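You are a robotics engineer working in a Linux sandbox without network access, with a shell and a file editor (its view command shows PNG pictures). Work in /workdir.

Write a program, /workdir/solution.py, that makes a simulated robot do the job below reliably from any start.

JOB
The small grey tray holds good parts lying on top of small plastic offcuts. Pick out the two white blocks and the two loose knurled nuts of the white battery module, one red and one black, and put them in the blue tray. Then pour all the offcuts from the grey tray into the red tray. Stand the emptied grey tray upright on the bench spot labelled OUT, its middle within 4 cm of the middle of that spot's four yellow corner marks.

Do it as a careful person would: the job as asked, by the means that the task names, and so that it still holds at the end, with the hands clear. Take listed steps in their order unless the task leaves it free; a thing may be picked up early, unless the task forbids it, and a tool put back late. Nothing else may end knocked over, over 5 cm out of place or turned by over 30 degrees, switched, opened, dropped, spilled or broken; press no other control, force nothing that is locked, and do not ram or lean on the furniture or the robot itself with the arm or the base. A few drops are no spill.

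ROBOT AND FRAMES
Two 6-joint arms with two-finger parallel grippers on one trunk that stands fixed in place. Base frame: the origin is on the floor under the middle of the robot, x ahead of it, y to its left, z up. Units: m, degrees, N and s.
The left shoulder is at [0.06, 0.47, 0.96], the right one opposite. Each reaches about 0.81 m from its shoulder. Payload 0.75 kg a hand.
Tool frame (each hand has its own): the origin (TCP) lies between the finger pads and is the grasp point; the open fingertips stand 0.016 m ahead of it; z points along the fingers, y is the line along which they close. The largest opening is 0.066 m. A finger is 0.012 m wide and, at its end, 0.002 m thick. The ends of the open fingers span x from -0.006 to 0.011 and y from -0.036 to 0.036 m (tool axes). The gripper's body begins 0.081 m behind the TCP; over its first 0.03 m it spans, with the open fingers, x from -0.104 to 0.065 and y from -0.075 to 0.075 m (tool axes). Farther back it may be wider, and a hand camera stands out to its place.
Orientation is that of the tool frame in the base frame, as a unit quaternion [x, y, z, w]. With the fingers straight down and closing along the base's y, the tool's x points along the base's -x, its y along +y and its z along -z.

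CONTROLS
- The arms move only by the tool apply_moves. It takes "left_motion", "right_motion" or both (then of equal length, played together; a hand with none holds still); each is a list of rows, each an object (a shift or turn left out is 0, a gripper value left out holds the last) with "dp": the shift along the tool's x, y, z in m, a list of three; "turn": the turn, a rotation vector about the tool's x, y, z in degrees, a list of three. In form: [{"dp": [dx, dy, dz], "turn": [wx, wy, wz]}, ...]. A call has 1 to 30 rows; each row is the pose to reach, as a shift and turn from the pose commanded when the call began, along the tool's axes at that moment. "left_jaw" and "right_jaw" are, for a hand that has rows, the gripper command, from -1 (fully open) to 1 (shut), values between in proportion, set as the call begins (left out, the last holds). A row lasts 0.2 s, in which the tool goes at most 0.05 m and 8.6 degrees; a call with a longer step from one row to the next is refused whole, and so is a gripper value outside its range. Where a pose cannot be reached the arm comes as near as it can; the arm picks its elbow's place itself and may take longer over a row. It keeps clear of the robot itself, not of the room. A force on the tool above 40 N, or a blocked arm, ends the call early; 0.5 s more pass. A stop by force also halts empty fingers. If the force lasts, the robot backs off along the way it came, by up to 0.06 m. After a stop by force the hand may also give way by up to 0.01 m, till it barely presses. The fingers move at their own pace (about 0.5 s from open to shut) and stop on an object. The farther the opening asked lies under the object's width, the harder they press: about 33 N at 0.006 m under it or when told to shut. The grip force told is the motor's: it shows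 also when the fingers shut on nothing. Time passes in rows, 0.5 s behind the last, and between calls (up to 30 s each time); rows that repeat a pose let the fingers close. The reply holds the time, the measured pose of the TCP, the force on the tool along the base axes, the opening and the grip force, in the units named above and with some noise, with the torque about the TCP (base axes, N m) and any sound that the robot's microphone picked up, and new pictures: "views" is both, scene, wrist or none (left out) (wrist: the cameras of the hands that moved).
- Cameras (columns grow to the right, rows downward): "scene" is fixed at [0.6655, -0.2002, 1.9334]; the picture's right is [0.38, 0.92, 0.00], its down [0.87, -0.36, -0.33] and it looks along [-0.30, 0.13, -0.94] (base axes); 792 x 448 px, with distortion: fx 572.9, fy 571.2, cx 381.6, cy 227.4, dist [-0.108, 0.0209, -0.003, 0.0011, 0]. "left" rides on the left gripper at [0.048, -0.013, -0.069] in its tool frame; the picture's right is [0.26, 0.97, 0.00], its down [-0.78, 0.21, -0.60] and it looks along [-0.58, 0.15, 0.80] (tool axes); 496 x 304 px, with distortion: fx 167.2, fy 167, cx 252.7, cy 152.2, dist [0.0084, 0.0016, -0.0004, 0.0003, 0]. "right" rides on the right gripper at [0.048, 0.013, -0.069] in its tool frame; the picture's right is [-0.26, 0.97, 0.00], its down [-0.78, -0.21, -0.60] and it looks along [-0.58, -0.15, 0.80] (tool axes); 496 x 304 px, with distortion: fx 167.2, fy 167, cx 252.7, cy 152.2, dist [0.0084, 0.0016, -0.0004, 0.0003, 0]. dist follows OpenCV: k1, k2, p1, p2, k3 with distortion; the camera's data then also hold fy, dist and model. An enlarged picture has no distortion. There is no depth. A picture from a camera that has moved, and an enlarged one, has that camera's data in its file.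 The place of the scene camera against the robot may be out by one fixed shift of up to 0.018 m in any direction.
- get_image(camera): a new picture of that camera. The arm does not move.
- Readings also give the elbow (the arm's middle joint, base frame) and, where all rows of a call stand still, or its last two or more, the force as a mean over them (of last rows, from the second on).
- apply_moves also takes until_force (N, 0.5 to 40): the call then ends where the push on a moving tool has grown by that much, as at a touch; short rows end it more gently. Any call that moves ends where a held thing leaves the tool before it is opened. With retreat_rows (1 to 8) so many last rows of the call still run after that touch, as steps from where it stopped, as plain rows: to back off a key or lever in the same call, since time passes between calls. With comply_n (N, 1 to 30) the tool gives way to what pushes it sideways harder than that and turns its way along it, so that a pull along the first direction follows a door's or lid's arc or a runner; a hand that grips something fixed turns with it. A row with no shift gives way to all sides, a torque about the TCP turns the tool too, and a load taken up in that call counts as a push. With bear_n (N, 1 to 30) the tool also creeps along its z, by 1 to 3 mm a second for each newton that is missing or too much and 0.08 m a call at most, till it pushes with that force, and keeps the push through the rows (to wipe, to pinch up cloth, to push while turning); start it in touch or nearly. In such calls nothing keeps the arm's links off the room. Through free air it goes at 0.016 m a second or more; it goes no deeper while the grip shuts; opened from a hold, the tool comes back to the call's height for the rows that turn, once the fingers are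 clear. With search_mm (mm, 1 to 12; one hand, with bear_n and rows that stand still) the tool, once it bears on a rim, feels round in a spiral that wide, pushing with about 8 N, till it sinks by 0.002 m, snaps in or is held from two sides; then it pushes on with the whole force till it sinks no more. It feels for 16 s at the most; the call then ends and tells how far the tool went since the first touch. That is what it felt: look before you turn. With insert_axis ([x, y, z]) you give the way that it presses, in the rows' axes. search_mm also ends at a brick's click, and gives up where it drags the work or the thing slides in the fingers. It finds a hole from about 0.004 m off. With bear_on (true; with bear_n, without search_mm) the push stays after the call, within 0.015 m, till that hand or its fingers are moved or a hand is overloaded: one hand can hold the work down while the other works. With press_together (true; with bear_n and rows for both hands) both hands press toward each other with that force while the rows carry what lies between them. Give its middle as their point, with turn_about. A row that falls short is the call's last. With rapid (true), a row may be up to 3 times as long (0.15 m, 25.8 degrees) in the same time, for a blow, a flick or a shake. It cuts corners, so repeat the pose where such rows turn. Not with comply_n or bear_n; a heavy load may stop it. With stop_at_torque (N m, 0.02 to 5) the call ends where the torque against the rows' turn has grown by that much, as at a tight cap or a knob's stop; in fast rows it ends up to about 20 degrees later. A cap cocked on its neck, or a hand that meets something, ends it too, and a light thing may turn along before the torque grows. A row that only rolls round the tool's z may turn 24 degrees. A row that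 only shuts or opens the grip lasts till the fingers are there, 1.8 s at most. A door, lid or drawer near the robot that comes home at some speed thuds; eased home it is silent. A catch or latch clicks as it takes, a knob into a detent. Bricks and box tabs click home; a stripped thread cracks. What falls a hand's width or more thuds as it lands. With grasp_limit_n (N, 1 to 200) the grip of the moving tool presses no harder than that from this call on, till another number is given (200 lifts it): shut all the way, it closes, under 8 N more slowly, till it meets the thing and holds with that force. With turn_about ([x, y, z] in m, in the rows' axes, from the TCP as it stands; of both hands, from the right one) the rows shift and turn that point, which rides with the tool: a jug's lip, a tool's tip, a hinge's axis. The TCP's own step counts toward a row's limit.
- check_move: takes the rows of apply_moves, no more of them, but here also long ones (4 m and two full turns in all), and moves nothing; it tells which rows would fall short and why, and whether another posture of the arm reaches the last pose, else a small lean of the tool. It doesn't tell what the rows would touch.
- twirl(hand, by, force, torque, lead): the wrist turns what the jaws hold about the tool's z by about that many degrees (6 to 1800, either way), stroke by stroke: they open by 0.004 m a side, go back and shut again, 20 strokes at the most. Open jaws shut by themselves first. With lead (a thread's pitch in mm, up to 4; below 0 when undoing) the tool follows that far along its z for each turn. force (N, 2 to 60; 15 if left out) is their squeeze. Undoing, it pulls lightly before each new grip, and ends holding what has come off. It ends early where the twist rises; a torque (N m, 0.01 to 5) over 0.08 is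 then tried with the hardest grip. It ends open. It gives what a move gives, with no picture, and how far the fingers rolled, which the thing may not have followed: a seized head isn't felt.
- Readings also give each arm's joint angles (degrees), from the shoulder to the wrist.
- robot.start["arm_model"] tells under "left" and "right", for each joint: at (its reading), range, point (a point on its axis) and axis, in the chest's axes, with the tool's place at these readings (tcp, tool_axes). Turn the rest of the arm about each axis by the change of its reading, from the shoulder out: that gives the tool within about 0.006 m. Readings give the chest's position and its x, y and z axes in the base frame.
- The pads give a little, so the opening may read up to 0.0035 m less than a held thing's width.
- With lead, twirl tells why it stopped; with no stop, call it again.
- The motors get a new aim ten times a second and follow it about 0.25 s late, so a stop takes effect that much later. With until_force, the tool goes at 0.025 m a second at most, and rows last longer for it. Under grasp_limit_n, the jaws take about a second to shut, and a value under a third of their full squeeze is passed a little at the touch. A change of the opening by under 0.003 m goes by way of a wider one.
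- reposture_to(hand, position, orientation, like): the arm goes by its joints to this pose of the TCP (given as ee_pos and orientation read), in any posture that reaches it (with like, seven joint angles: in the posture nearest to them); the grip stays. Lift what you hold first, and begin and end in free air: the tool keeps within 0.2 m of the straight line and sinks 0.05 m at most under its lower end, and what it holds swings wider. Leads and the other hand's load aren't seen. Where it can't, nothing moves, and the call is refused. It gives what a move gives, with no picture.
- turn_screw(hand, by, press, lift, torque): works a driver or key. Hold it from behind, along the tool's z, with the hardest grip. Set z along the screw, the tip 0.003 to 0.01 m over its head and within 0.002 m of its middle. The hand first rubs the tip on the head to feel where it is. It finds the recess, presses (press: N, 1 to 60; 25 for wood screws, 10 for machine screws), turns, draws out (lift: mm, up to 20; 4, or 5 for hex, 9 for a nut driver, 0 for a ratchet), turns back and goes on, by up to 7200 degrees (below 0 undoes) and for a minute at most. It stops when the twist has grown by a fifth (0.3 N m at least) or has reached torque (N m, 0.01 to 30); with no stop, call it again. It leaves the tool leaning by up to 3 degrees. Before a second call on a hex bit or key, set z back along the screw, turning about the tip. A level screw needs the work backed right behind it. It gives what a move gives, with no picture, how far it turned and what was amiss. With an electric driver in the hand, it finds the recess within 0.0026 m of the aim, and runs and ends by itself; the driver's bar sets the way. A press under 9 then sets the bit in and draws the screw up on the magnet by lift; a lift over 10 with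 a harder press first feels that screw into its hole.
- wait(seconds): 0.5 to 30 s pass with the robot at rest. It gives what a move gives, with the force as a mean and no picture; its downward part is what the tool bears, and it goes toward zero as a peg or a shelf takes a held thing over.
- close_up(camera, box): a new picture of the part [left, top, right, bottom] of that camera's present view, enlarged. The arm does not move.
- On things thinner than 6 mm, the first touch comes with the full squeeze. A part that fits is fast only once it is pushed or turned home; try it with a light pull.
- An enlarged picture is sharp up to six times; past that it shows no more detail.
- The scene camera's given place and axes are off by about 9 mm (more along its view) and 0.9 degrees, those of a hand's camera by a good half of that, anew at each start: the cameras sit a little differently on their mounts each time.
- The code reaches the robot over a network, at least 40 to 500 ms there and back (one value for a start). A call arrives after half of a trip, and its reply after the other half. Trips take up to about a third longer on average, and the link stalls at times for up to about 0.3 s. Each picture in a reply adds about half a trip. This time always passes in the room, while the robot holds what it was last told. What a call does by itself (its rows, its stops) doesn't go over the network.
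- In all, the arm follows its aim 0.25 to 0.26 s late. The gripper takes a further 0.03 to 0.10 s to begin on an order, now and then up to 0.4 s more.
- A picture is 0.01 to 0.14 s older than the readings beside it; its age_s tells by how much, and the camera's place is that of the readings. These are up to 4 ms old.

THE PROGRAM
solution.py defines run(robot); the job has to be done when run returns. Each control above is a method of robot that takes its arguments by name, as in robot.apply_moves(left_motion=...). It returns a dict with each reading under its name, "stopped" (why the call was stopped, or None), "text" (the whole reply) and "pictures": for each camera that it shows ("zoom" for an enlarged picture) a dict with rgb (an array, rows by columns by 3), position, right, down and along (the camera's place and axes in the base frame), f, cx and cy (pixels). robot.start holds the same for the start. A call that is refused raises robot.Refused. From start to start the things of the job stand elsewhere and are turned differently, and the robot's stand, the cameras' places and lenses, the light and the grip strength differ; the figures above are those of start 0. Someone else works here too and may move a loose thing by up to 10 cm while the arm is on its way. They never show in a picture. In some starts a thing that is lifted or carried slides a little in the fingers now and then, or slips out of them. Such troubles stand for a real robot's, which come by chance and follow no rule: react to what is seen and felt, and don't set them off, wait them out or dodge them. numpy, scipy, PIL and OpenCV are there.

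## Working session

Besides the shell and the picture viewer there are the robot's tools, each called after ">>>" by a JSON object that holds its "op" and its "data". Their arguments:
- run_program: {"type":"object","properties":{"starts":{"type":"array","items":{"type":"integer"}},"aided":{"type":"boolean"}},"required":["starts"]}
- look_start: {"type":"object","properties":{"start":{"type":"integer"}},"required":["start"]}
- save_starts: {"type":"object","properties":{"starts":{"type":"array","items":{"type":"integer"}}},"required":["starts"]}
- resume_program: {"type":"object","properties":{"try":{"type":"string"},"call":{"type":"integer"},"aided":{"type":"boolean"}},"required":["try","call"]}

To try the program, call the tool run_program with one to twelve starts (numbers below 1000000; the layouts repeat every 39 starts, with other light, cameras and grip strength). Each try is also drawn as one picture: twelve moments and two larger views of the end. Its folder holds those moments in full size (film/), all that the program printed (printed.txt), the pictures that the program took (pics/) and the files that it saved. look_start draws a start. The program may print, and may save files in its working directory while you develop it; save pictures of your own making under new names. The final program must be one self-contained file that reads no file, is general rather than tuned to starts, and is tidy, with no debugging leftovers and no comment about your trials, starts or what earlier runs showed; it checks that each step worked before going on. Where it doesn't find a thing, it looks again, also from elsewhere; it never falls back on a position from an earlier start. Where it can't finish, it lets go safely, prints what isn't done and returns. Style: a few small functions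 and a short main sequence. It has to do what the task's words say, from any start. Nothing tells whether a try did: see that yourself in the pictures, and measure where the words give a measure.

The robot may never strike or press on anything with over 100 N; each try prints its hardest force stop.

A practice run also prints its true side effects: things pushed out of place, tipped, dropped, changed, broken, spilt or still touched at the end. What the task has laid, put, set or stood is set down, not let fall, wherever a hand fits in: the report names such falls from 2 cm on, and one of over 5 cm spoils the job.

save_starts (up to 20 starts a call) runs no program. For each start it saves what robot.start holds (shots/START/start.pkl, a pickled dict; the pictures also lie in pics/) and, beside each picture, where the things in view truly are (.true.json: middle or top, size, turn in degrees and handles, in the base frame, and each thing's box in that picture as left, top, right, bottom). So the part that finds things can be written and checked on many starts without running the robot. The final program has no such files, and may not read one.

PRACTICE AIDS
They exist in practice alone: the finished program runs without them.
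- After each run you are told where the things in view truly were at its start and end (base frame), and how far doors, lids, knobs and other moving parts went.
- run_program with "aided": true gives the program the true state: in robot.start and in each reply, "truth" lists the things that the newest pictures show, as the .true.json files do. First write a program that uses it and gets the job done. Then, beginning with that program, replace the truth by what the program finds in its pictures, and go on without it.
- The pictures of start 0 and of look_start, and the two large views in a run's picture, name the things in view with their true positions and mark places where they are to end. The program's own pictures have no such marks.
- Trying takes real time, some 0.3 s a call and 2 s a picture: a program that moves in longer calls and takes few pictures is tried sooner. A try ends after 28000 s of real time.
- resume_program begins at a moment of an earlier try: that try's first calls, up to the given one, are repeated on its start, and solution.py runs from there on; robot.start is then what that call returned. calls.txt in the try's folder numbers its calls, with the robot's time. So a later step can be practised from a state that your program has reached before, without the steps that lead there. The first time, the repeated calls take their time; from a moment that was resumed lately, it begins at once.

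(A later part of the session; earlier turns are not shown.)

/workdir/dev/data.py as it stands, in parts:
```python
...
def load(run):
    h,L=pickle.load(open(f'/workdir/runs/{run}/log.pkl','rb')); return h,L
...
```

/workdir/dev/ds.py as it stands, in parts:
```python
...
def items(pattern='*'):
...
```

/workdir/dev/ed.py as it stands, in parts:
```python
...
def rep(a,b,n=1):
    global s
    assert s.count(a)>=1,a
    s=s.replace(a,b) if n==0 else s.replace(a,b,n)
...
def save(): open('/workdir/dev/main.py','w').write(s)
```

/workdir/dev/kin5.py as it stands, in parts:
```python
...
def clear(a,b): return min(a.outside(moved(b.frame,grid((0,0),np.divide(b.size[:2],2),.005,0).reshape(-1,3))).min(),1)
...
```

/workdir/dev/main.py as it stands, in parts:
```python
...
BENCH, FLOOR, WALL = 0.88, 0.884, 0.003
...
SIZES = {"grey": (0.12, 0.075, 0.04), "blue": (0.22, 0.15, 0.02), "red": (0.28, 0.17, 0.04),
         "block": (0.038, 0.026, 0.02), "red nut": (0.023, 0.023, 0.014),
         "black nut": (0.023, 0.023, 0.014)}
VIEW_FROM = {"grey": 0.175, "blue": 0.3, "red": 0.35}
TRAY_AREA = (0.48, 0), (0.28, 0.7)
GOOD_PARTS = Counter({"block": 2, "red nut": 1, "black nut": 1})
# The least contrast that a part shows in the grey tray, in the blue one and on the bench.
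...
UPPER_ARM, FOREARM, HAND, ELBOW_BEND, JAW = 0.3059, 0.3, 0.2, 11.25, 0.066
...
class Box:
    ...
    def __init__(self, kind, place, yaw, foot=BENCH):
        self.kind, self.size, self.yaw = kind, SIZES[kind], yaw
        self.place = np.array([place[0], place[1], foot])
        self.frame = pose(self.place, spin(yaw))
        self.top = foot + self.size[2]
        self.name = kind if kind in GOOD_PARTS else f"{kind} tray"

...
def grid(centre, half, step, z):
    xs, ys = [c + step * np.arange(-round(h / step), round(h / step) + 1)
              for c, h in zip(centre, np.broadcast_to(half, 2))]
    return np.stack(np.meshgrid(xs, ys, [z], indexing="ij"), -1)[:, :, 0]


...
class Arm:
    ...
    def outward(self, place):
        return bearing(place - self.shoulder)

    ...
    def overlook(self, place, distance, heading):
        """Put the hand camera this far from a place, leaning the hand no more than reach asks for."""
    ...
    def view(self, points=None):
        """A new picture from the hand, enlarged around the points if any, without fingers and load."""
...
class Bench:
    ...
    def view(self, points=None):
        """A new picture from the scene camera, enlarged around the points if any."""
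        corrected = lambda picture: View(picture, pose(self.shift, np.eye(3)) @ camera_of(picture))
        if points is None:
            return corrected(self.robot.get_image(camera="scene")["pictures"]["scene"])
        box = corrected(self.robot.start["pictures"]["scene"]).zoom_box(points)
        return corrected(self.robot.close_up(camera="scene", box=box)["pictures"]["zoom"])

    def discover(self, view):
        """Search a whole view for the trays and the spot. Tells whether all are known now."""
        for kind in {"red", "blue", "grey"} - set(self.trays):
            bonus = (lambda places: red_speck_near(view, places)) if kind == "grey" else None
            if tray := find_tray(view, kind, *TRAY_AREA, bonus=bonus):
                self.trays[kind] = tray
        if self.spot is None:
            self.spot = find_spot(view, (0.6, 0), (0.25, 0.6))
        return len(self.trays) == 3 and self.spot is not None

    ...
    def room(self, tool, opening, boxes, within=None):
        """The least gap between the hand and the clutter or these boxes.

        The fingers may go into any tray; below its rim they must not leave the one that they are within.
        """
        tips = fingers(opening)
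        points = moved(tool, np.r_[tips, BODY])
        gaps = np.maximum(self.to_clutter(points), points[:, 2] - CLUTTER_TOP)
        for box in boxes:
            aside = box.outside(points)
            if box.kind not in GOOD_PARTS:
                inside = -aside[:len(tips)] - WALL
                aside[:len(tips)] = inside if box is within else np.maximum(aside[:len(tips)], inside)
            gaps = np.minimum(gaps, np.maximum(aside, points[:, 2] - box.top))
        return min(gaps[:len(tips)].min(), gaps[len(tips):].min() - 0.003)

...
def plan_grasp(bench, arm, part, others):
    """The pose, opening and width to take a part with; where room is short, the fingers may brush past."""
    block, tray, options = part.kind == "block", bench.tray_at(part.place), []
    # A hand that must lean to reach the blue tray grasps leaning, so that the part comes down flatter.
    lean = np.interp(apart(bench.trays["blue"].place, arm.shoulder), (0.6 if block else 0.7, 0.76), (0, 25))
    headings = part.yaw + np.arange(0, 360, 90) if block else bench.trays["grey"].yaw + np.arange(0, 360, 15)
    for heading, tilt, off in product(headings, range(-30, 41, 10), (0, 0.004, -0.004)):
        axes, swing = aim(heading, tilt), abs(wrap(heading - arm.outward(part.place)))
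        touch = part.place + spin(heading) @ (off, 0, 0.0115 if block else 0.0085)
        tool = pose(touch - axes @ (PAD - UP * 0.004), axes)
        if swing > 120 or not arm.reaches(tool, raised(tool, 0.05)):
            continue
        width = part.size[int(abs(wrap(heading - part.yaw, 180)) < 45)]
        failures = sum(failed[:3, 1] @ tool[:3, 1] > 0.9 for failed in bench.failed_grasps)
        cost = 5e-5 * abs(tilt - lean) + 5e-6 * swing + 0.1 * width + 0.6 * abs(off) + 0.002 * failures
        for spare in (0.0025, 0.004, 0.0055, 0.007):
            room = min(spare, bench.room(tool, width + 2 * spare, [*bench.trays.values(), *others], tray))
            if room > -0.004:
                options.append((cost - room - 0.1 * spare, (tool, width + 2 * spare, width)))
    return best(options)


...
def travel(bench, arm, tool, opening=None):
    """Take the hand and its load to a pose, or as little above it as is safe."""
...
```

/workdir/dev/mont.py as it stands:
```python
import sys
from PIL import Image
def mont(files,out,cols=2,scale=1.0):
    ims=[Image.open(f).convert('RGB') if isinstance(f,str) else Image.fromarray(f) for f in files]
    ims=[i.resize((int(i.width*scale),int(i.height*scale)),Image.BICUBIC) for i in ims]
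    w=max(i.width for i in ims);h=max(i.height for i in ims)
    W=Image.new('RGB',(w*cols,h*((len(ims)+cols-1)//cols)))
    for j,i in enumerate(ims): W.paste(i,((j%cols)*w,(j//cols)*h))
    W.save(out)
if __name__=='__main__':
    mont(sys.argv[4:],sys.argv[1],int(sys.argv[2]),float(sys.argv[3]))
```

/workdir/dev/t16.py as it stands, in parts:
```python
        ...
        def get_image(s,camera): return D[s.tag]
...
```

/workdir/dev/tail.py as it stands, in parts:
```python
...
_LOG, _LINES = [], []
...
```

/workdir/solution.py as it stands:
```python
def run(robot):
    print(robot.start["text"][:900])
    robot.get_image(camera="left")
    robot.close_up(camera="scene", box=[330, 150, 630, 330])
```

View /workdir/dev/a.png

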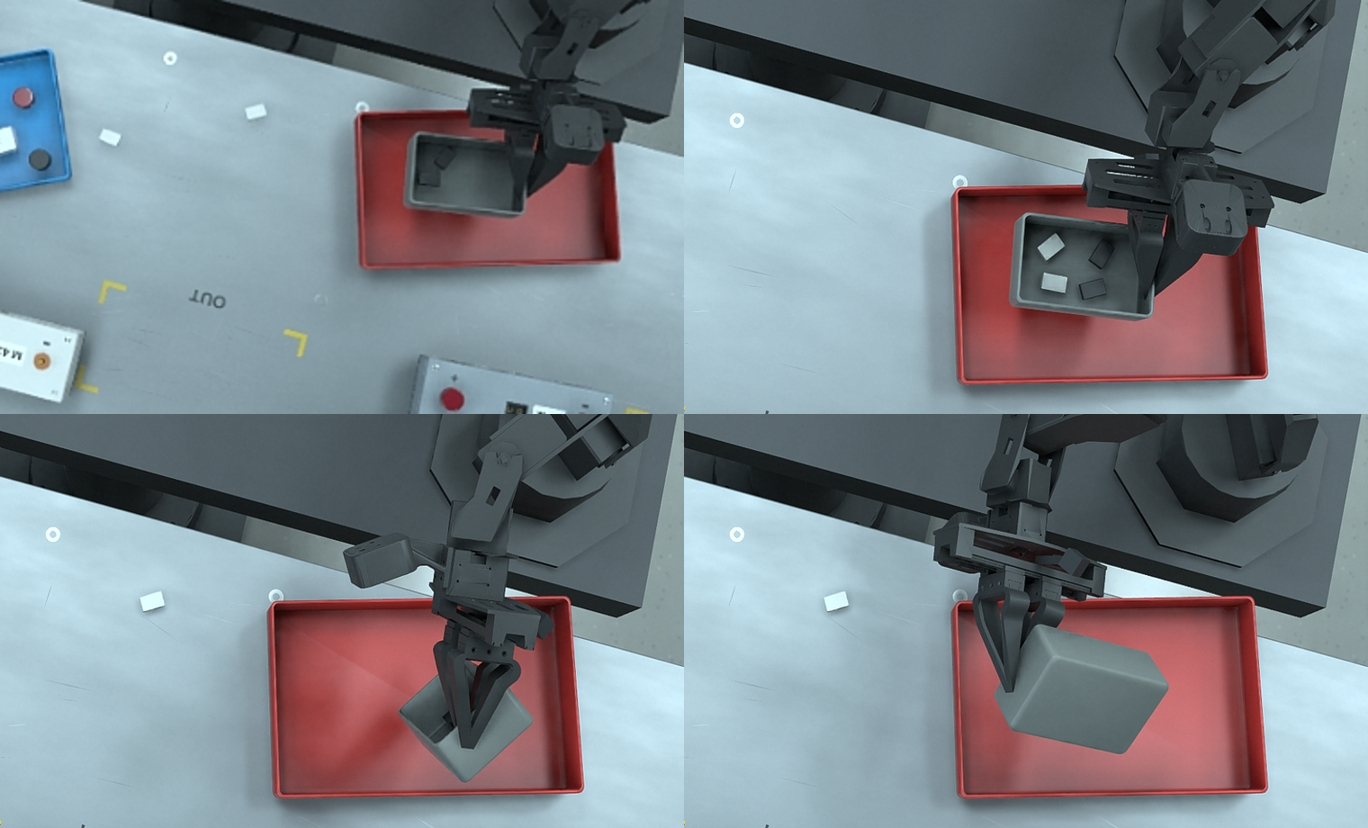

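```bash
cd /workdir && python - <<'E'
import json,glob,collections
C=collections.Counter(); O=collections.Counter()
for i in range(39):
    for f in glob.glob(f'shots/{i}/pics/*scene.true.json'):
        for t in json.load(open(f))['things']:
            if 'offcut' in t['name']: C[tuple(t['size'])]+=1
            else: O[t['name'],tuple(t.get('size',()))]+=1
print(C); print(O)
E
cat dev/ed.py; cat dev/x3.py; cat dev/x2.py
```

```text
Counter({(0.022, 0.014, 0.006): 153})
Counter({('knurled terminal nut', (0.023, 0.023, 0.014)): 111, ('spacer block', (0.036, 0.026, 0.02)): 39, ('busbar tray', (0.214, 0.144)): 39, ('spacer block', (0.04, 0.026, 0.018)): 39, ('scrap tray', (0.12, 0.075, 0.04)): 39, ('reject tray', (0.28, 0.17, 0.04)): 39, ('outfeed spot', (0.22, 0.12)): 39, ('busbar tray', (0.22, 0.15, 0.02)): 29, ('sponge', ()): 24, ('battery module', (0.2, 0.074, 0.066)): 9, ('marker pen', (0.135, 0.02, 0.018)): 4, ('index card', (0.127, 0.076, 0.002)): 1})
s=open('/workdir/dev/main.py').read()
def rep(a,b,n=1):
    global s
    assert s.count(a)>=1,a
    s=s.replace(a,b) if n==0 else s.replace(a,b,n)
def between(a,b,new):
    global s
    i=s.index(a); j=s.index(b,i) if b else len(s)
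    s=s[:i]+new+s[j:]
def save(): open('/workdir/dev/main.py','w').write(s)

_tv0 = travel
_state = {}
def travel(bench, arm, tool, opening=None):
    if 'mode' not in _state: _state['mode'] = MODES[round(float(bench.robot.start['pictures']['scene']['rgb'].sum())) % len(MODES)]
    mode = _state['mode']
    if arm.held and arm.held.kind == 'grey' and 'done' not in _state and bench.poured == (mode[0] == 'after'):
        _state['done'] = True
        shift, twist = difference(arm.tool, tool)
        _tv0(bench, arm, arm.tool @ pose(shift * mode[1], turn(twist, mode[1])) if mode[1] > 0.1 else raised(arm.tool, 0.03))
        print('drop tray', mode, _tl(arm.tool))
        arm.grip(0.02); arm.grip(0)
    return _tv0(bench, arm, tool, opening)

_take0 = take
_rng = [None]
_slips = Counter()
def take(bench, arm, part, plan):
    _take0(bench, arm, part, plan)
    if _rng[0] is None: _rng[0] = np.random.default_rng(int(bench.robot.start['pictures']['scene']['rgb'].sum()) + SEED)
    g = _rng[0]
    if _slips[part.kind] < (2 if part.kind == 'black nut' else 1) and g.random() < (0.85 if part.kind == 'black nut' else 0.5):
        _slips[part.kind] += 1
        way = g.uniform(0.15, 0.75) * (bench.trays['blue'].place - part.place) * (1, 1, 0) if g.random() < 0.25 else 0
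        t = arm.tool
        t = pose(t[:3, 3] + way + np.r_[g.normal(0, 0.005, 2), g.uniform(0, 0.015)], turn(t[:3, 1], g.uniform(-15, 15)) @ t[:3, :3])
        try: travel(bench, arm, t)
        except Trouble: pass
        print('drop', part.kind, 'carry' if np.any(way) else 'lift')
        arm.grip(0.04); arm.grip(0)
```

```bash
cd /workdir/dev && python - <<'E'
from ed import *
rep('''         "block": (0.038, 0.026, 0.02), "red nut": (0.023, 0.023, 0.014),
         "black nut": (0.023, 0.023, 0.014)}
VIEW_FROM = {"grey": 0.175, "blue": 0.3, "red": 0.35}
''','''         "block": (0.038, 0.026, 0.02), "red nut": (0.023, 0.023, 0.014),
         "black nut": (0.023, 0.023, 0.014), "offcut": (0.022, 0.014, 0.006)}
TRAYS = ("grey", "blue", "red")
VIEW_FROM = {"grey": 0.175, "blue": 0.3, "red": 0.35}
''')
rep('''self.name = kind if kind in GOOD_PARTS else f"{kind} tray"''','''self.name = f"{kind} tray" if kind in TRAYS else kind''')
rep('''if box.kind not in GOOD_PARTS:''','''if box.kind in TRAYS:''')
rep('''for kind in {"red", "blue", "grey"} - set(self.trays):''','''for kind in set(TRAYS) - set(self.trays):''')
rep('''        cost = 5e-5 * abs(tilt - lean) + 5e-6 * swing + 0.1 * width + 0.6 * abs(off) + 0.002 * failures
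''','''        cost = (0.00015 if block else 0.00005) * abs(tilt - lean) + 5e-6 * swing
        cost += 0.1 * width + 0.6 * abs(off) + 0.002 * failures
''')
save()
E
cat > x5.py <<'E'

# pour beside the red tray, then take pictures of what lies on the bench
_pp0 = pour_path
_home = []
_pour0, _work0 = pour, work
def pour(bench, arm):
    _home.append(arm.held.place + np.r_[np.random.default_rng(int(bench.robot.start['pictures']['scene']['rgb'].sum())).uniform(-0.03, 0.03, 2), 0])
    try: _pour0(bench, arm)
    finally: _home.clear()
def pour_path(bench, hold, target, *a):
    return _pp0(bench, hold, _home[0] if _home else target, *a)
def work(bench, arm):
    _work0(bench, arm)
    travel(bench, arm, arm.rest)
    r = bench.robot.get_image(camera='scene')
    data = dict(scene=r['pictures']['scene'], first=_LOG[2][2]['pictures']['scene'], truth=r['truth'], trays={k: (t.place, t.yaw) for k, t in bench.trays.items()}, shift=bench.shift, views=[])
    for t in r['truth']['things'] if isinstance(r['truth'], dict) else r['truth']:
        if 'offcut' in t['name'] and t['centre'][2] < 0.8855:
            place = np.r_[t['centre'][:2], BENCH]
            try:
                travel(bench, arm, arm.overlook(place, 0.2, arm.outward(place)), JAW)
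                v = arm.view(grid(place, 0.06, 0.06, BENCH).reshape(-1, 3))
                data['views'].append((place, t['yaw'], v.picture, v.camera, np.isnan(v.log[..., 0])))
            except Trouble as e: print(e)
    _pk.dump(data, open('spill.pkl', 'wb'))
E
cd .. && cat dev/main.py dev/tail.py dev/x5.py > solution.py && (cd dev; python kin5.py none 0:1 1 5 9 21 22 24 25 29 30)
```

```text
0 1  L blo 25(45) blo 30(40) red 25(35) bla 40(30) 
0 5  L blo 25(45) blo 35(45) red 15(35) bla 30(30) 
0 9  L blo 25(45) blo 30(50) red 15(35) bla 30(30) 
0 21  L blo 25(45) blo 25(45) red 15(35) bla 30(30) 
0 22  L blo 25(45) blo 25(45) red 25(45) bla 30(30) 
0 24  L blo 20(40) blo 25(45) red 10(30) bla 40(30) 
0 25  L blo 30(50) blo 30(50) red 30(50) bla 10(40) 
0 29  L blo 30(50) blo 30(50) red 25(45) bla 45(35) 
0 30  L blo 30(50) blo 25(45) red 20(40) bla 35(35) 
```

>>> {"op": "run_program", "data": {"starts": [141,9,25,30,3,17,44,60], "aided": true}}

```text
start 141: the program ran to its end; ended at 205 s after 131 calls; force stops 0; side effects: none; picture: runs/038_start141/film.png
truly, at the start (base frame, m): spacer block middle [0.37, 0.066, 0.9], turned 90.0 degrees; busbar tray top [0.41, -0.181, 0.884], turned -65.0 degrees; spacer block middle [0.37, 0.135, 0.898], turned 89.0 degrees; knurled terminal nut middle [0.386, 0.098, 0.894], turned 89.0 degrees; knurled terminal nut middle [0.354, 0.099, 0.894], turned 92.0 degrees; scrap tray middle [0.37, 0.1, 0.9], turned 90.0 degrees; reject tray middle [0.326, 0.393, 0.9], turned -74.0 degrees; plastic offcut middle [0.385, 0.075, 0.887], turned 90.0 degrees; plastic offcut middle [0.385, 0.12, 0.887], turned 110.0 degrees; plastic offcut middle [0.355, 0.075, 0.887], turned 130.0 degrees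; plastic offcut middle [0.355, 0.12, 0.887], turned 150.0 degrees; outfeed spot top [0.59, 0.13, 0.88], turned 90.0 degrees; sponge middle [0.55, -0.375, 0.896]; knurled terminal nut middle [0.554, 0.4, 0.946], turned -87.0 degrees; busbar tray middle [0.41, -0.181, 0.89], turned -65.0 degrees
truly, at the end (base frame, m): spacer block middle [0.416, -0.137, 0.894], turned 119.0 degrees; busbar tray top [0.41, -0.181, 0.884], turned -65.0 degrees; spacer block middle [0.391, -0.201, 0.893], turned 117.0 degrees; knurled terminal nut middle [0.419, -0.087, 0.891], turned 33.0 degrees; knurled terminal nut middle [0.366, -0.127, 0.891], turned 31.0 degrees; scrap tray middle [0.591, 0.127, 0.9], turned 91.0 degrees; reject tray middle [0.326, 0.393, 0.9], turned -74.0 degrees; plastic offcut middle [0.36, 0.102, 0.893], turned -27.0 degrees; plastic offcut middle [0.251, -0.004, 0.883], turned -119.0 degrees; plastic offcut middle [0.357, 0.101, 0.883], turned 111.0 degrees; plastic offcut middle [0.38, 0.101, 0.883], turned 109.0 degrees; outfeed spot top [0.59, 0.13, 0.88], turned 90.0 degrees; knurled terminal nut middle [0.546, 0.54, 0.946], turned -87.0 degrees; battery module middle [0.55, 0.47, 0.913], turned -87.0 degrees; knurled terminal nut middle [0.554, 0.4, 0.946], turned -87.0 degrees
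truly, parts that move: test button slides from 0 (shut) to 3 (open) mm: -0 at the start, -0 to -0 on the way, -0 at the end; probe switch turns from 0 (shut) to 90 (open) degrees: 0 at the start, 0 to 0 on the way, 0 at the end; emergency stop button slides from 0 (shut) to 8 (open) mm: 0 at the start, 0 to 0 on the way, 0 at the end; test range dial turns from 0 (shut) to 90 (open) degrees: 0 at the start, 0 to 0 on the way, 0 at the end
calls 131 clock 204.5

start 9: the program ran to its end; ended at 188 s after 126 calls; force stops 0; side effects: none; picture: runs/038_start9/film.png
truly, at the start (base frame, m): spacer block middle [0.42, 0.066, 0.9], turned 90.0 degrees; busbar tray top [0.408, -0.198, 0.884], turned -71.0 degrees; spacer block middle [0.42, 0.135, 0.898], turned 89.0 degrees; knurled terminal nut middle [0.436, 0.098, 0.894], turned 89.0 degrees; knurled terminal nut middle [0.404, 0.099, 0.894], turned 92.0 degrees; scrap tray middle [0.42, 0.1, 0.9], turned 90.0 degrees; reject tray middle [0.434, 0.368, 0.9], turned 99.0 degrees; plastic offcut middle [0.435, 0.075, 0.887], turned 90.0 degrees; plastic offcut middle [0.435, 0.12, 0.887], turned 110.0 degrees; plastic offcut middle [0.405, 0.075, 0.887], turned 130.0 degrees; plastic offcut middle [0.405, 0.12, 0.887], turned 150.0 degrees; outfeed spot top [0.64, 0.13, 0.88], turned 90.0 degrees; busbar tray middle [0.408, -0.198, 0.89], turned -71.0 degrees; sponge middle [0.6, -0.375, 0.896]; knurled terminal nut middle [0.604, 0.4, 0.946], turned -87.0 degrees
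truly, at the end (base frame, m): spacer block middle [0.428, -0.136, 0.894], turned 122.0 degrees; busbar tray top [0.408, -0.198, 0.884], turned -71.0 degrees; spacer block middle [0.387, -0.166, 0.893], turned 117.0 degrees; knurled terminal nut middle [0.39, -0.119, 0.891], turned 36.0 degrees; knurled terminal nut middle [0.35, -0.136, 0.891], turned 33.0 degrees; scrap tray middle [0.648, 0.134, 0.9], turned 132.0 degrees; reject tray middle [0.434, 0.368, 0.9], turned 99.0 degrees; plastic offcut middle [0.458, 0.137, 0.883], turned -121.0 degrees; plastic offcut middle [0.423, 0.107, 0.883], turned 67.0 degrees; plastic offcut middle [0.429, 0.124, 0.887], turned -48.0 degrees; plastic offcut middle [0.379, 0.13, 0.883], turned 32.0 degrees; outfeed spot top [0.64, 0.13, 0.88], turned 90.0 degrees; knurled terminal nut middle [0.596, 0.54, 0.946], turned -87.0 degrees
truly, parts that move: test button slides from 0 (shut) to 3 (open) mm: -0 at the start, -0 to -0 on the way, -0 at the end; probe switch turns from 0 (shut) to 90 (open) degrees: 0 at the start, 0 to 0 on the way, 0 at the end; test range dial turns from 0 (shut) to 90 (open) degrees: 0 at the start, 0 to 0 on the way, 0 at the end
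calls 126 clock 187.7

start 25: the program ran to its end; ended at 203 s after 130 calls; force stops 0; side effects: none; picture: runs/038_start25/film.png
truly, at the start (base frame, m): spacer block middle [0.42, 0.066, 0.9], turned 90.0 degrees; busbar tray top [0.421, -0.207, 0.884], turned 168.0 degrees; spacer block middle [0.42, 0.135, 0.898], turned 89.0 degrees; knurled terminal nut middle [0.436, 0.098, 0.894], turned 89.0 degrees; knurled terminal nut middle [0.404, 0.099, 0.894], turned 92.0 degrees; scrap tray middle [0.42, 0.1, 0.9], turned 90.0 degrees; reject tray middle [0.402, 0.375, 0.9], turned 120.0 degrees; plastic offcut middle [0.435, 0.075, 0.887], turned 90.0 degrees; plastic offcut middle [0.435, 0.12, 0.887], turned 110.0 degrees; plastic offcut middle [0.405, 0.075, 0.887], turned 130.0 degrees; plastic offcut middle [0.405, 0.12, 0.887], turned 150.0 degrees; outfeed spot top [0.64, 0.13, 0.88], turned 90.0 degrees; busbar tray middle [0.421, -0.207, 0.89], turned 168.0 degrees; sponge middle [0.6, -0.375, 0.896]; knurled terminal nut middle [0.604, 0.4, 0.946], turned -87.0 degrees
truly, at the end (base frame, m): spacer block middle [0.436, -0.183, 0.894], turned 110.0 degrees; busbar tray top [0.421, -0.207, 0.884], turned 168.0 degrees; spacer block middle [0.348, -0.2, 0.893], turned 112.0 degrees; knurled terminal nut middle [0.392, -0.172, 0.891], turned 34.0 degrees; knurled terminal nut middle [0.358, -0.153, 0.891], turned -169.0 degrees; scrap tray middle [0.644, 0.133, 0.9], turned 90.0 degrees; reject tray middle [0.402, 0.375, 0.9], turned 120.0 degrees; plastic offcut middle [0.466, 0.088, 0.887], turned 115.0 degrees; plastic offcut middle [0.361, 0.093, 0.883], turned 175.0 degrees; plastic offcut middle [0.385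, 0.114, 0.891], turned 10.0 degrees; plastic offcut middle [0.422, 0.092, 0.883], turned 67.0 degrees; outfeed spot top [0.64, 0.13, 0.88], turned 90.0 degrees; knurled terminal nut middle [0.596, 0.54, 0.946], turned -87.0 degrees
truly, parts that move: test button slides from 0 (shut) to 3 (open) mm: -0 at the start, -0 to -0 on the way, -0 at the end; probe switch turns from 0 (shut) to 90 (open) degrees: 0 at the start, 0 to 0 on the way, 0 at the end; emergency stop button slides from 0 (shut) to 8 (open) mm: 0 at the start, 0 to 0 on the way, 0 at the end; test range dial turns from 0 (shut) to 90 (open) degrees: 0 at the start, 0 to 0 on the way, 0 at the end
calls 130 clock 202.8

start 30: the program ran to its end; ended at 198 s after 132 calls; force stops 0; side effects: none; picture: runs/038_start30/film.png
truly, at the start (base frame, m): spacer block middle [0.42, 0.066, 0.9], turned 90.0 degrees; busbar tray top [0.385, -0.223, 0.884], turned -51.0 degrees; spacer block middle [0.42, 0.135, 0.898], turned 89.0 degrees; knurled terminal nut middle [0.436, 0.098, 0.894], turned 89.0 degrees; knurled terminal nut middle [0.404, 0.099, 0.894], turned 92.0 degrees; scrap tray middle [0.42, 0.1, 0.9], turned 90.0 degrees; reject tray middle [0.401, 0.469, 0.9], turned -82.0 degrees; plastic offcut middle [0.435, 0.075, 0.887], turned 90.0 degrees; plastic offcut middle [0.435, 0.12, 0.887], turned 110.0 degrees; plastic offcut middle [0.405, 0.075, 0.887], turned 130.0 degrees; plastic offcut middle [0.405, 0.12, 0.887], turned 150.0 degrees; outfeed spot top [0.64, 0.13, 0.88], turned 90.0 degrees; busbar tray middle [0.385, -0.223, 0.89], turned -51.0 degrees; sponge middle [0.6, -0.375, 0.896]; knurled terminal nut middle [0.604, 0.4, 0.946], turned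 -87.0 degrees
truly, at the end (base frame, m): spacer block middle [0.4, -0.179, 0.894], turned 115.0 degrees; busbar tray top [0.385, -0.223, 0.884], turned -51.0 degrees; spacer block middle [0.349, -0.199, 0.893], turned 112.0 degrees; knurled terminal nut middle [0.305, -0.182, 0.891], turned 25.0 degrees; knurled terminal nut middle [0.376, -0.147, 0.891], turned 30.0 degrees; scrap tray middle [0.641, 0.132, 0.9], turned 89.0 degrees; reject tray middle [0.401, 0.469, 0.9], turned -82.0 degrees; plastic offcut middle [0.415, 0.119, 0.887], turned -23.0 degrees; plastic offcut middle [0.323, 0.011, 0.883], turned 51.0 degrees; plastic offcut middle [0.436, 0.067, 0.883], turned 157.0 degrees; plastic offcut middle [0.394, 0.091, 0.883], turned -118.0 degrees; outfeed spot top [0.64, 0.13, 0.88], turned 90.0 degrees; knurled terminal nut middle [0.596, 0.54, 0.946], turned -87.0 degrees
truly, parts that move: test button slides from 0 (shut) to 3 (open) mm: -0 at the start, -0 to -0 on the way, -0 at the end; probe switch turns from 0 (shut) to 90 (open) degrees: 0 at the start, 0 to 0 on the way, 0 at the end; test range dial turns from 0 (shut) to 90 (open) degrees: 0 at the start, 0 to 0 on the way, 0 at the end
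calls 132 clock 197.7

start 3: the program ran to its end; ended at 250 s after 174 calls; force stops 0; side effects: spacer tipped; picture: runs/038_start3/film.png
truly, at the start (base frame, m): spacer block middle [0.42, -0.134, 0.9], turned 90.0 degrees; busbar tray top [0.413, -0.44, 0.884], turned 91.0 degrees; spacer block middle [0.42, -0.065, 0.898], turned 89.0 degrees; knurled terminal nut middle [0.436, -0.102, 0.894], turned 89.0 degrees; knurled terminal nut middle [0.404, -0.101, 0.894], turned 92.0 degrees; scrap tray middle [0.42, -0.1, 0.9], turned 90.0 degrees; reject tray middle [0.421, 0.259, 0.9], turned -88.0 degrees; plastic offcut middle [0.435, -0.125, 0.887], turned 90.0 degrees; plastic offcut middle [0.435, -0.08, 0.887], turned 110.0 degrees; plastic offcut middle [0.405, -0.125, 0.887], turned 130.0 degrees; plastic offcut middle [0.405, -0.08, 0.887], turned 150.0 degrees; outfeed spot top [0.64, -0.07, 0.88], turned 90.0 degrees; busbar tray middle [0.413, -0.44, 0.89], turned 91.0 degrees; knurled terminal nut middle [0.596, 0.34, 0.946], turned -87.0 degrees; battery module middle [0.6, 0.27, 0.913], turned -87.0 degrees
truly, at the end (base frame, m): spacer block middle [0.449, -0.365, 0.894], turned 16.0 degrees; busbar tray top [0.413, -0.44, 0.884], turned 91.0 degrees; spacer block middle [0.386, -0.411, 0.897], turned 10.0 degrees; knurled terminal nut middle [0.435, -0.42, 0.891], turned 100.0 degrees; knurled terminal nut middle [0.397, -0.364, 0.891], turned 108.0 degrees; scrap tray middle [0.639, -0.072, 0.9], turned 130.0 degrees; reject tray middle [0.421, 0.259, 0.9], turned -88.0 degrees; plastic offcut middle [0.391, -0.108, 0.883], turned 74.0 degrees; plastic offcut middle [0.425, -0.216, 0.883], turned -170.0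 degrees; plastic offcut middle [0.441, -0.124, 0.883], turned -5.0 degrees; plastic offcut middle [0.465, -0.19, 0.883], turned -85.0 degrees; outfeed spot top [0.64, -0.07, 0.88], turned 90.0 degrees; busbar tray middle [0.413, -0.44, 0.89], turned 91.0 degrees; marker pen middle [0.549, 0.75, 0.889], turned 92.0 degrees; sponge middle [0.6, -0.575, 0.896]
truly, parts that move: test button slides from 0 (shut) to 3 (open) mm: -0 at the start, -0 to -0 on the way, -0 at the end; probe switch turns from 0 (shut) to 90 (open) degrees: 0 at the start, 0 to 0 on the way, 0 at the end
Setback: the block has slipped out
Setback: the block is not where it was seen
Setback: no block is found where the fingers can take it
calls 174 clock 249.6

start 17: the program ran to its end; ended at 222 s after 129 calls; force stops 0; side effects: none; picture: runs/038_start17/film.png
truly, at the start (base frame, m): spacer block middle [0.42, -0.234, 0.9], turned 90.0 degrees; busbar tray top [0.497, -0.424, 0.884], turned -85.0 degrees; spacer block middle [0.42, -0.165, 0.898], turned 89.0 degrees; knurled terminal nut middle [0.436, -0.202, 0.894], turned 89.0 degrees; knurled terminal nut middle [0.404, -0.201, 0.894], turned 92.0 degrees; scrap tray middle [0.42, -0.2, 0.9], turned 90.0 degrees; reject tray middle [0.386, 0.12, 0.9], turned 55.0 degrees; plastic offcut middle [0.435, -0.225, 0.887], turned 90.0 degrees; plastic offcut middle [0.435, -0.18, 0.887], turned 110.0 degrees; plastic offcut middle [0.405, -0.225, 0.887], turned 130.0 degrees; plastic offcut middle [0.405, -0.18, 0.887], turned 150.0 degrees; outfeed spot top [0.64, -0.17, 0.88], turned 90.0 degrees; busbar tray middle [0.497, -0.424, 0.89], turned -85.0 degrees; marker pen middle [0.549, 0.65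, 0.889], turned 92.0 degrees; knurled terminal nut middle [0.596, 0.24, 0.946], turned -87.0 degrees
truly, at the end (base frame, m): spacer block middle [0.526, -0.354, 0.894], turned 15.0 degrees; busbar tray top [0.497, -0.424, 0.884], turned -86.0 degrees; spacer block middle [0.51, -0.396, 0.893], turned 10.0 degrees; knurled terminal nut middle [0.474, -0.347, 0.891], turned 108.0 degrees; knurled terminal nut middle [0.456, -0.389, 0.891], turned 107.0 degrees; scrap tray middle [0.646, -0.161, 0.9], turned 91.0 degrees; reject tray middle [0.386, 0.12, 0.9], turned 55.0 degrees; plastic offcut middle [0.454, -0.208, 0.883], turned -65.0 degrees; plastic offcut middle [0.391, -0.205, 0.883], turned 162.0 degrees; plastic offcut middle [0.365, -0.246, 0.883], turned -18.0 degrees; plastic offcut middle [0.418, -0.244, 0.883], turned 174.0 degrees; outfeed spot top [0.64, -0.17, 0.88], turned 90.0 degrees; busbar tray middle [0.497, -0.424, 0.89], turned -86.0 degrees; marker pen middle [0.549, 0.65, 0.889], turned 92.0 degrees; sponge middle [0.6, -0.675, 0.896]
truly, parts that move: test button slides from 0 (shut) to 3 (open) mm: -0 at the start, -0 to -0 on the way, -0 at the end; probe switch turns from 0 (shut) to 90 (open) degrees: 0 at the start, 0 to 0 on the way, 0 at the end; test range dial turns from 0 (shut) to 90 (open) degrees: 0 at the start, 0 to 0 on the way, 0 at the end
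calls 129 clock 221.9

start 44: the program ran to its end; ended at 220 s after 128 calls; force stops 0; side effects: none; picture: runs/038_start44/film.png
truly, at the start (base frame, m): spacer block middle [0.47, 0.116, 0.9], turned 90.0 degrees; busbar tray top [0.456, -0.131, 0.884], turned -142.0 degrees; spacer block middle [0.47, 0.185, 0.898], turned 89.0 degrees; knurled terminal nut middle [0.486, 0.148, 0.894], turned 89.0 degrees; knurled terminal nut middle [0.454, 0.149, 0.894], turned 92.0 degrees; scrap tray middle [0.47, 0.15, 0.9], turned 90.0 degrees; reject tray middle [0.436, 0.412, 0.9], turned 114.0 degrees; plastic offcut middle [0.485, 0.125, 0.887], turned 90.0 degrees; plastic offcut middle [0.485, 0.17, 0.887], turned 110.0 degrees; plastic offcut middle [0.455, 0.17, 0.887], turned 150.0 degrees; outfeed spot top [0.69, 0.18, 0.88], turned 90.0 degrees; knurled terminal nut middle [0.654, 0.45, 0.946], turned -87.0 degrees
truly, at the end (base frame, m): spacer block middle [0.5, -0.078, 0.894], turned 115.0 degrees; busbar tray top [0.456, -0.131, 0.884], turned -142.0 degrees; spacer block middle [0.457, -0.103, 0.893], turned 125.0 degrees; knurled terminal nut middle [0.422, -0.131, 0.891], turned 39.0 degrees; knurled terminal nut middle [0.383, -0.151, 0.891], turned 41.0 degrees; scrap tray middle [0.689, 0.181, 0.9], turned 91.0 degrees; reject tray middle [0.436, 0.412, 0.9], turned 114.0 degrees; plastic offcut middle [0.5, 0.171, 0.883], turned -37.0 degrees; plastic offcut middle [0.472, 0.178, 0.883], turned 49.0 degrees; plastic offcut middle [0.423, 0.157, 0.883], turned 45.0 degrees; plastic offcut middle [0.47, 0.113, 0.883], turned -169.0 degrees; outfeed spot top [0.69, 0.18, 0.88], turned 90.0 degrees
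truly, parts that move: test button slides from 0 (shut) to 3 (open) mm: -0 at the start, -0 to -0 on the way, -0 at the end; probe switch turns from 0 (shut) to 90 (open) degrees: 0 at the start, 0 to 0 on the way, 0 at the end; emergency stop button slides from 0 (shut) to 8 (open) mm: 0 at the start, 0 to 0 on the way, 0 at the end; test range dial turns from 0 (shut) to 90 (open) degrees: 0 at the start, 0 to 0 on the way, 0 at the end
calls 128 clock 220.3

start 60: the program ran to its end; ended at 196 s after 131 calls; force stops 0; side effects: none; picture: runs/038_start60/film.png
truly, at the start (base frame, m): spacer block middle [0.47, 0.116, 0.9], turned 90.0 degrees; busbar tray top [0.43, -0.185, 0.884], turned 133.0 degrees; spacer block middle [0.47, 0.185, 0.898], turned 89.0 degrees; knurled terminal nut middle [0.486, 0.148, 0.894], turned 89.0 degrees; knurled terminal nut middle [0.454, 0.149, 0.894], turned 92.0 degrees; scrap tray middle [0.47, 0.15, 0.9], turned 90.0 degrees; reject tray middle [0.437, 0.415, 0.9], turned 63.0 degrees; plastic offcut middle [0.485, 0.125, 0.887], turned 90.0 degrees; plastic offcut middle [0.485, 0.17, 0.887], turned 110.0 degrees; plastic offcut middle [0.455, 0.17, 0.887], turned 150.0 degrees; outfeed spot top [0.69, 0.18, 0.88], turned 90.0 degrees; busbar tray middle [0.43, -0.185, 0.89], turned 133.0 degrees
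truly, at the end (base frame, m): spacer block middle [0.443, -0.144, 0.894], turned 120.0 degrees; busbar tray top [0.43, -0.185, 0.884], turned 133.0 degrees; spacer block middle [0.391, -0.161, 0.893], turned 117.0 degrees; knurled terminal nut middle [0.349, -0.149, 0.891], turned 30.0 degrees; knurled terminal nut middle [0.409, -0.109, 0.891], turned 33.0 degrees; scrap tray middle [0.696, 0.179, 0.9], turned 90.0 degrees; reject tray middle [0.437, 0.415, 0.9], turned 63.0 degrees; plastic offcut middle [0.458, 0.169, 0.883], turned -67.0 degrees; plastic offcut middle [0.424, 0.112, 0.883], turned -171.0 degrees; plastic offcut middle [0.415, 0.148, 0.891], turned 179.0 degrees; plastic offcut middle [0.467, 0.13, 0.883], turned 99.0 degrees; outfeed spot top [0.69, 0.18, 0.88], turned 90.0 degrees; knurled terminal nut middle [0.646, 0.59, 0.946], turned -87.0 degrees
truly, parts that move: test button slides from 0 (shut) to 3 (open) mm: -0 at the start, -0 to -0 on the way, -0 at the end; probe switch turns from 0 (shut) to 90 (open) degrees: 0 at the start, 0 to 0 on the way, 0 at the end
calls 131 clock 196.0
```

```bash
cd /workdir && for d in runs/0*_start*; do if [ -f $d/printed.txt ]; then if grep -q -E "Setback|Not done" $d/printed.txt && ! grep -q -E "^drop " $d/printed.txt; then echo "$d: $(grep -E 'Setback|Not done' $d/printed.txt | sort | uniq -c | tr -s ' ' | tr '\n' ';' | cut -c1-220)"; fi; fi; done; python - <<'E'
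import pickle,sys; sys.path.insert(0,'dev')
from mont import mont
import glob
ims=[]
for f in sorted(glob.glob('runs/038_*/spill.pkl')):
    d=pickle.load(open(f,'rb')); ims+=[v[2]['rgb'] for v in d['views']]
print(len(ims)); mont(ims,'dev/a.png',6,0.45)
E
```

```text
runs/009_start1:  1 Not done: a move is out of reach;
runs/010_start1:  1 Not done: the grey tray has moved;
runs/012_start0:  1 Not done: the grey tray has moved;
runs/012_start38:  1 Not done: the grey tray is not where it was seen;
runs/013_start39:  1 Not done: the grey tray has moved;
runs/014_start2:  1 Not done: the grey tray is not seen empty on the spot;
runs/014_start25:  1 Not done: the grey tray is not seen empty on the spot;
runs/014_start29:  1 Not done: the grey tray is not seen empty on the spot;
runs/014_start38:  1 Not done: the grey tray is not seen empty on the spot; 1 Setback: a move was stopped: stopped in row 1 (right hand): the held thing left the tool; the commanded pose is now the measured one;
runs/014_start39:  1 Not done: the grey tray is not seen empty on the spot;
runs/014_start48:  1 Not done: the grey tray is not seen empty on the spot; 1 Setback: something is in the way of the fingers;
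runs/015_start40:  1 Not done: the grey tray is not seen empty on the spot; 6 Setback: a move is out of reach;
runs/015_start47:  1 Not done: the grey tray is not seen empty on the spot; 1 Setback: the grey tray has moved;
runs/015_start49:  1 Not done: the grey tray is not seen empty on the spot; 1 Setback: the part can't be set down in the blue tray;
runs/015_start50:  1 Not done: the grey tray is not seen empty on the spot; 1 Setback: a move was stopped: stopped in row 11 (left hand): the held thing left the tool; the commanded pose is now the measured one;
runs/015_start68:  1 Not done: the grey tray is not seen empty on the spot;
runs/016_start49:  1 Setback: a move was stopped: stopped in row 2 (left hand): the force on the tool passed its limit at 40 N (the readings are from after the stop); the commanded pose is now the measured one; 1 Setback: a move was stopp
runs/016_start53:  1 Not done: not all good parts are seen in the blue tray; 1 Setback: a move was stopped: stopped in row 4 (left hand): the force on the tool passed its limit at 40 N (the readings are from after the stop); the commanded
runs/019_start38:  1 Setback: the block has slipped out;
runs/023_start111:  1 Setback: no black nut is found where the fingers can take it;
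runs/024_start115:  1 Setback: a part that was set down in the blue tray is not seen from this side;
runs/026_start124:  1 Not done: not all good parts are seen in the blue tray; 1 Setback: a move was stopped; 13 Setback: no block is found where the fingers can take it;
runs/027_start136:  1 Not done: the grey tray is not seen empty on the spot; 6 Setback: the fingers have not closed on the grey tray;
runs/038_start3:  1 Setback: no block is found where the fingers can take it; 1 Setback: the block has slipped out; 1 Setback: the block is not where it was seen;
26
```

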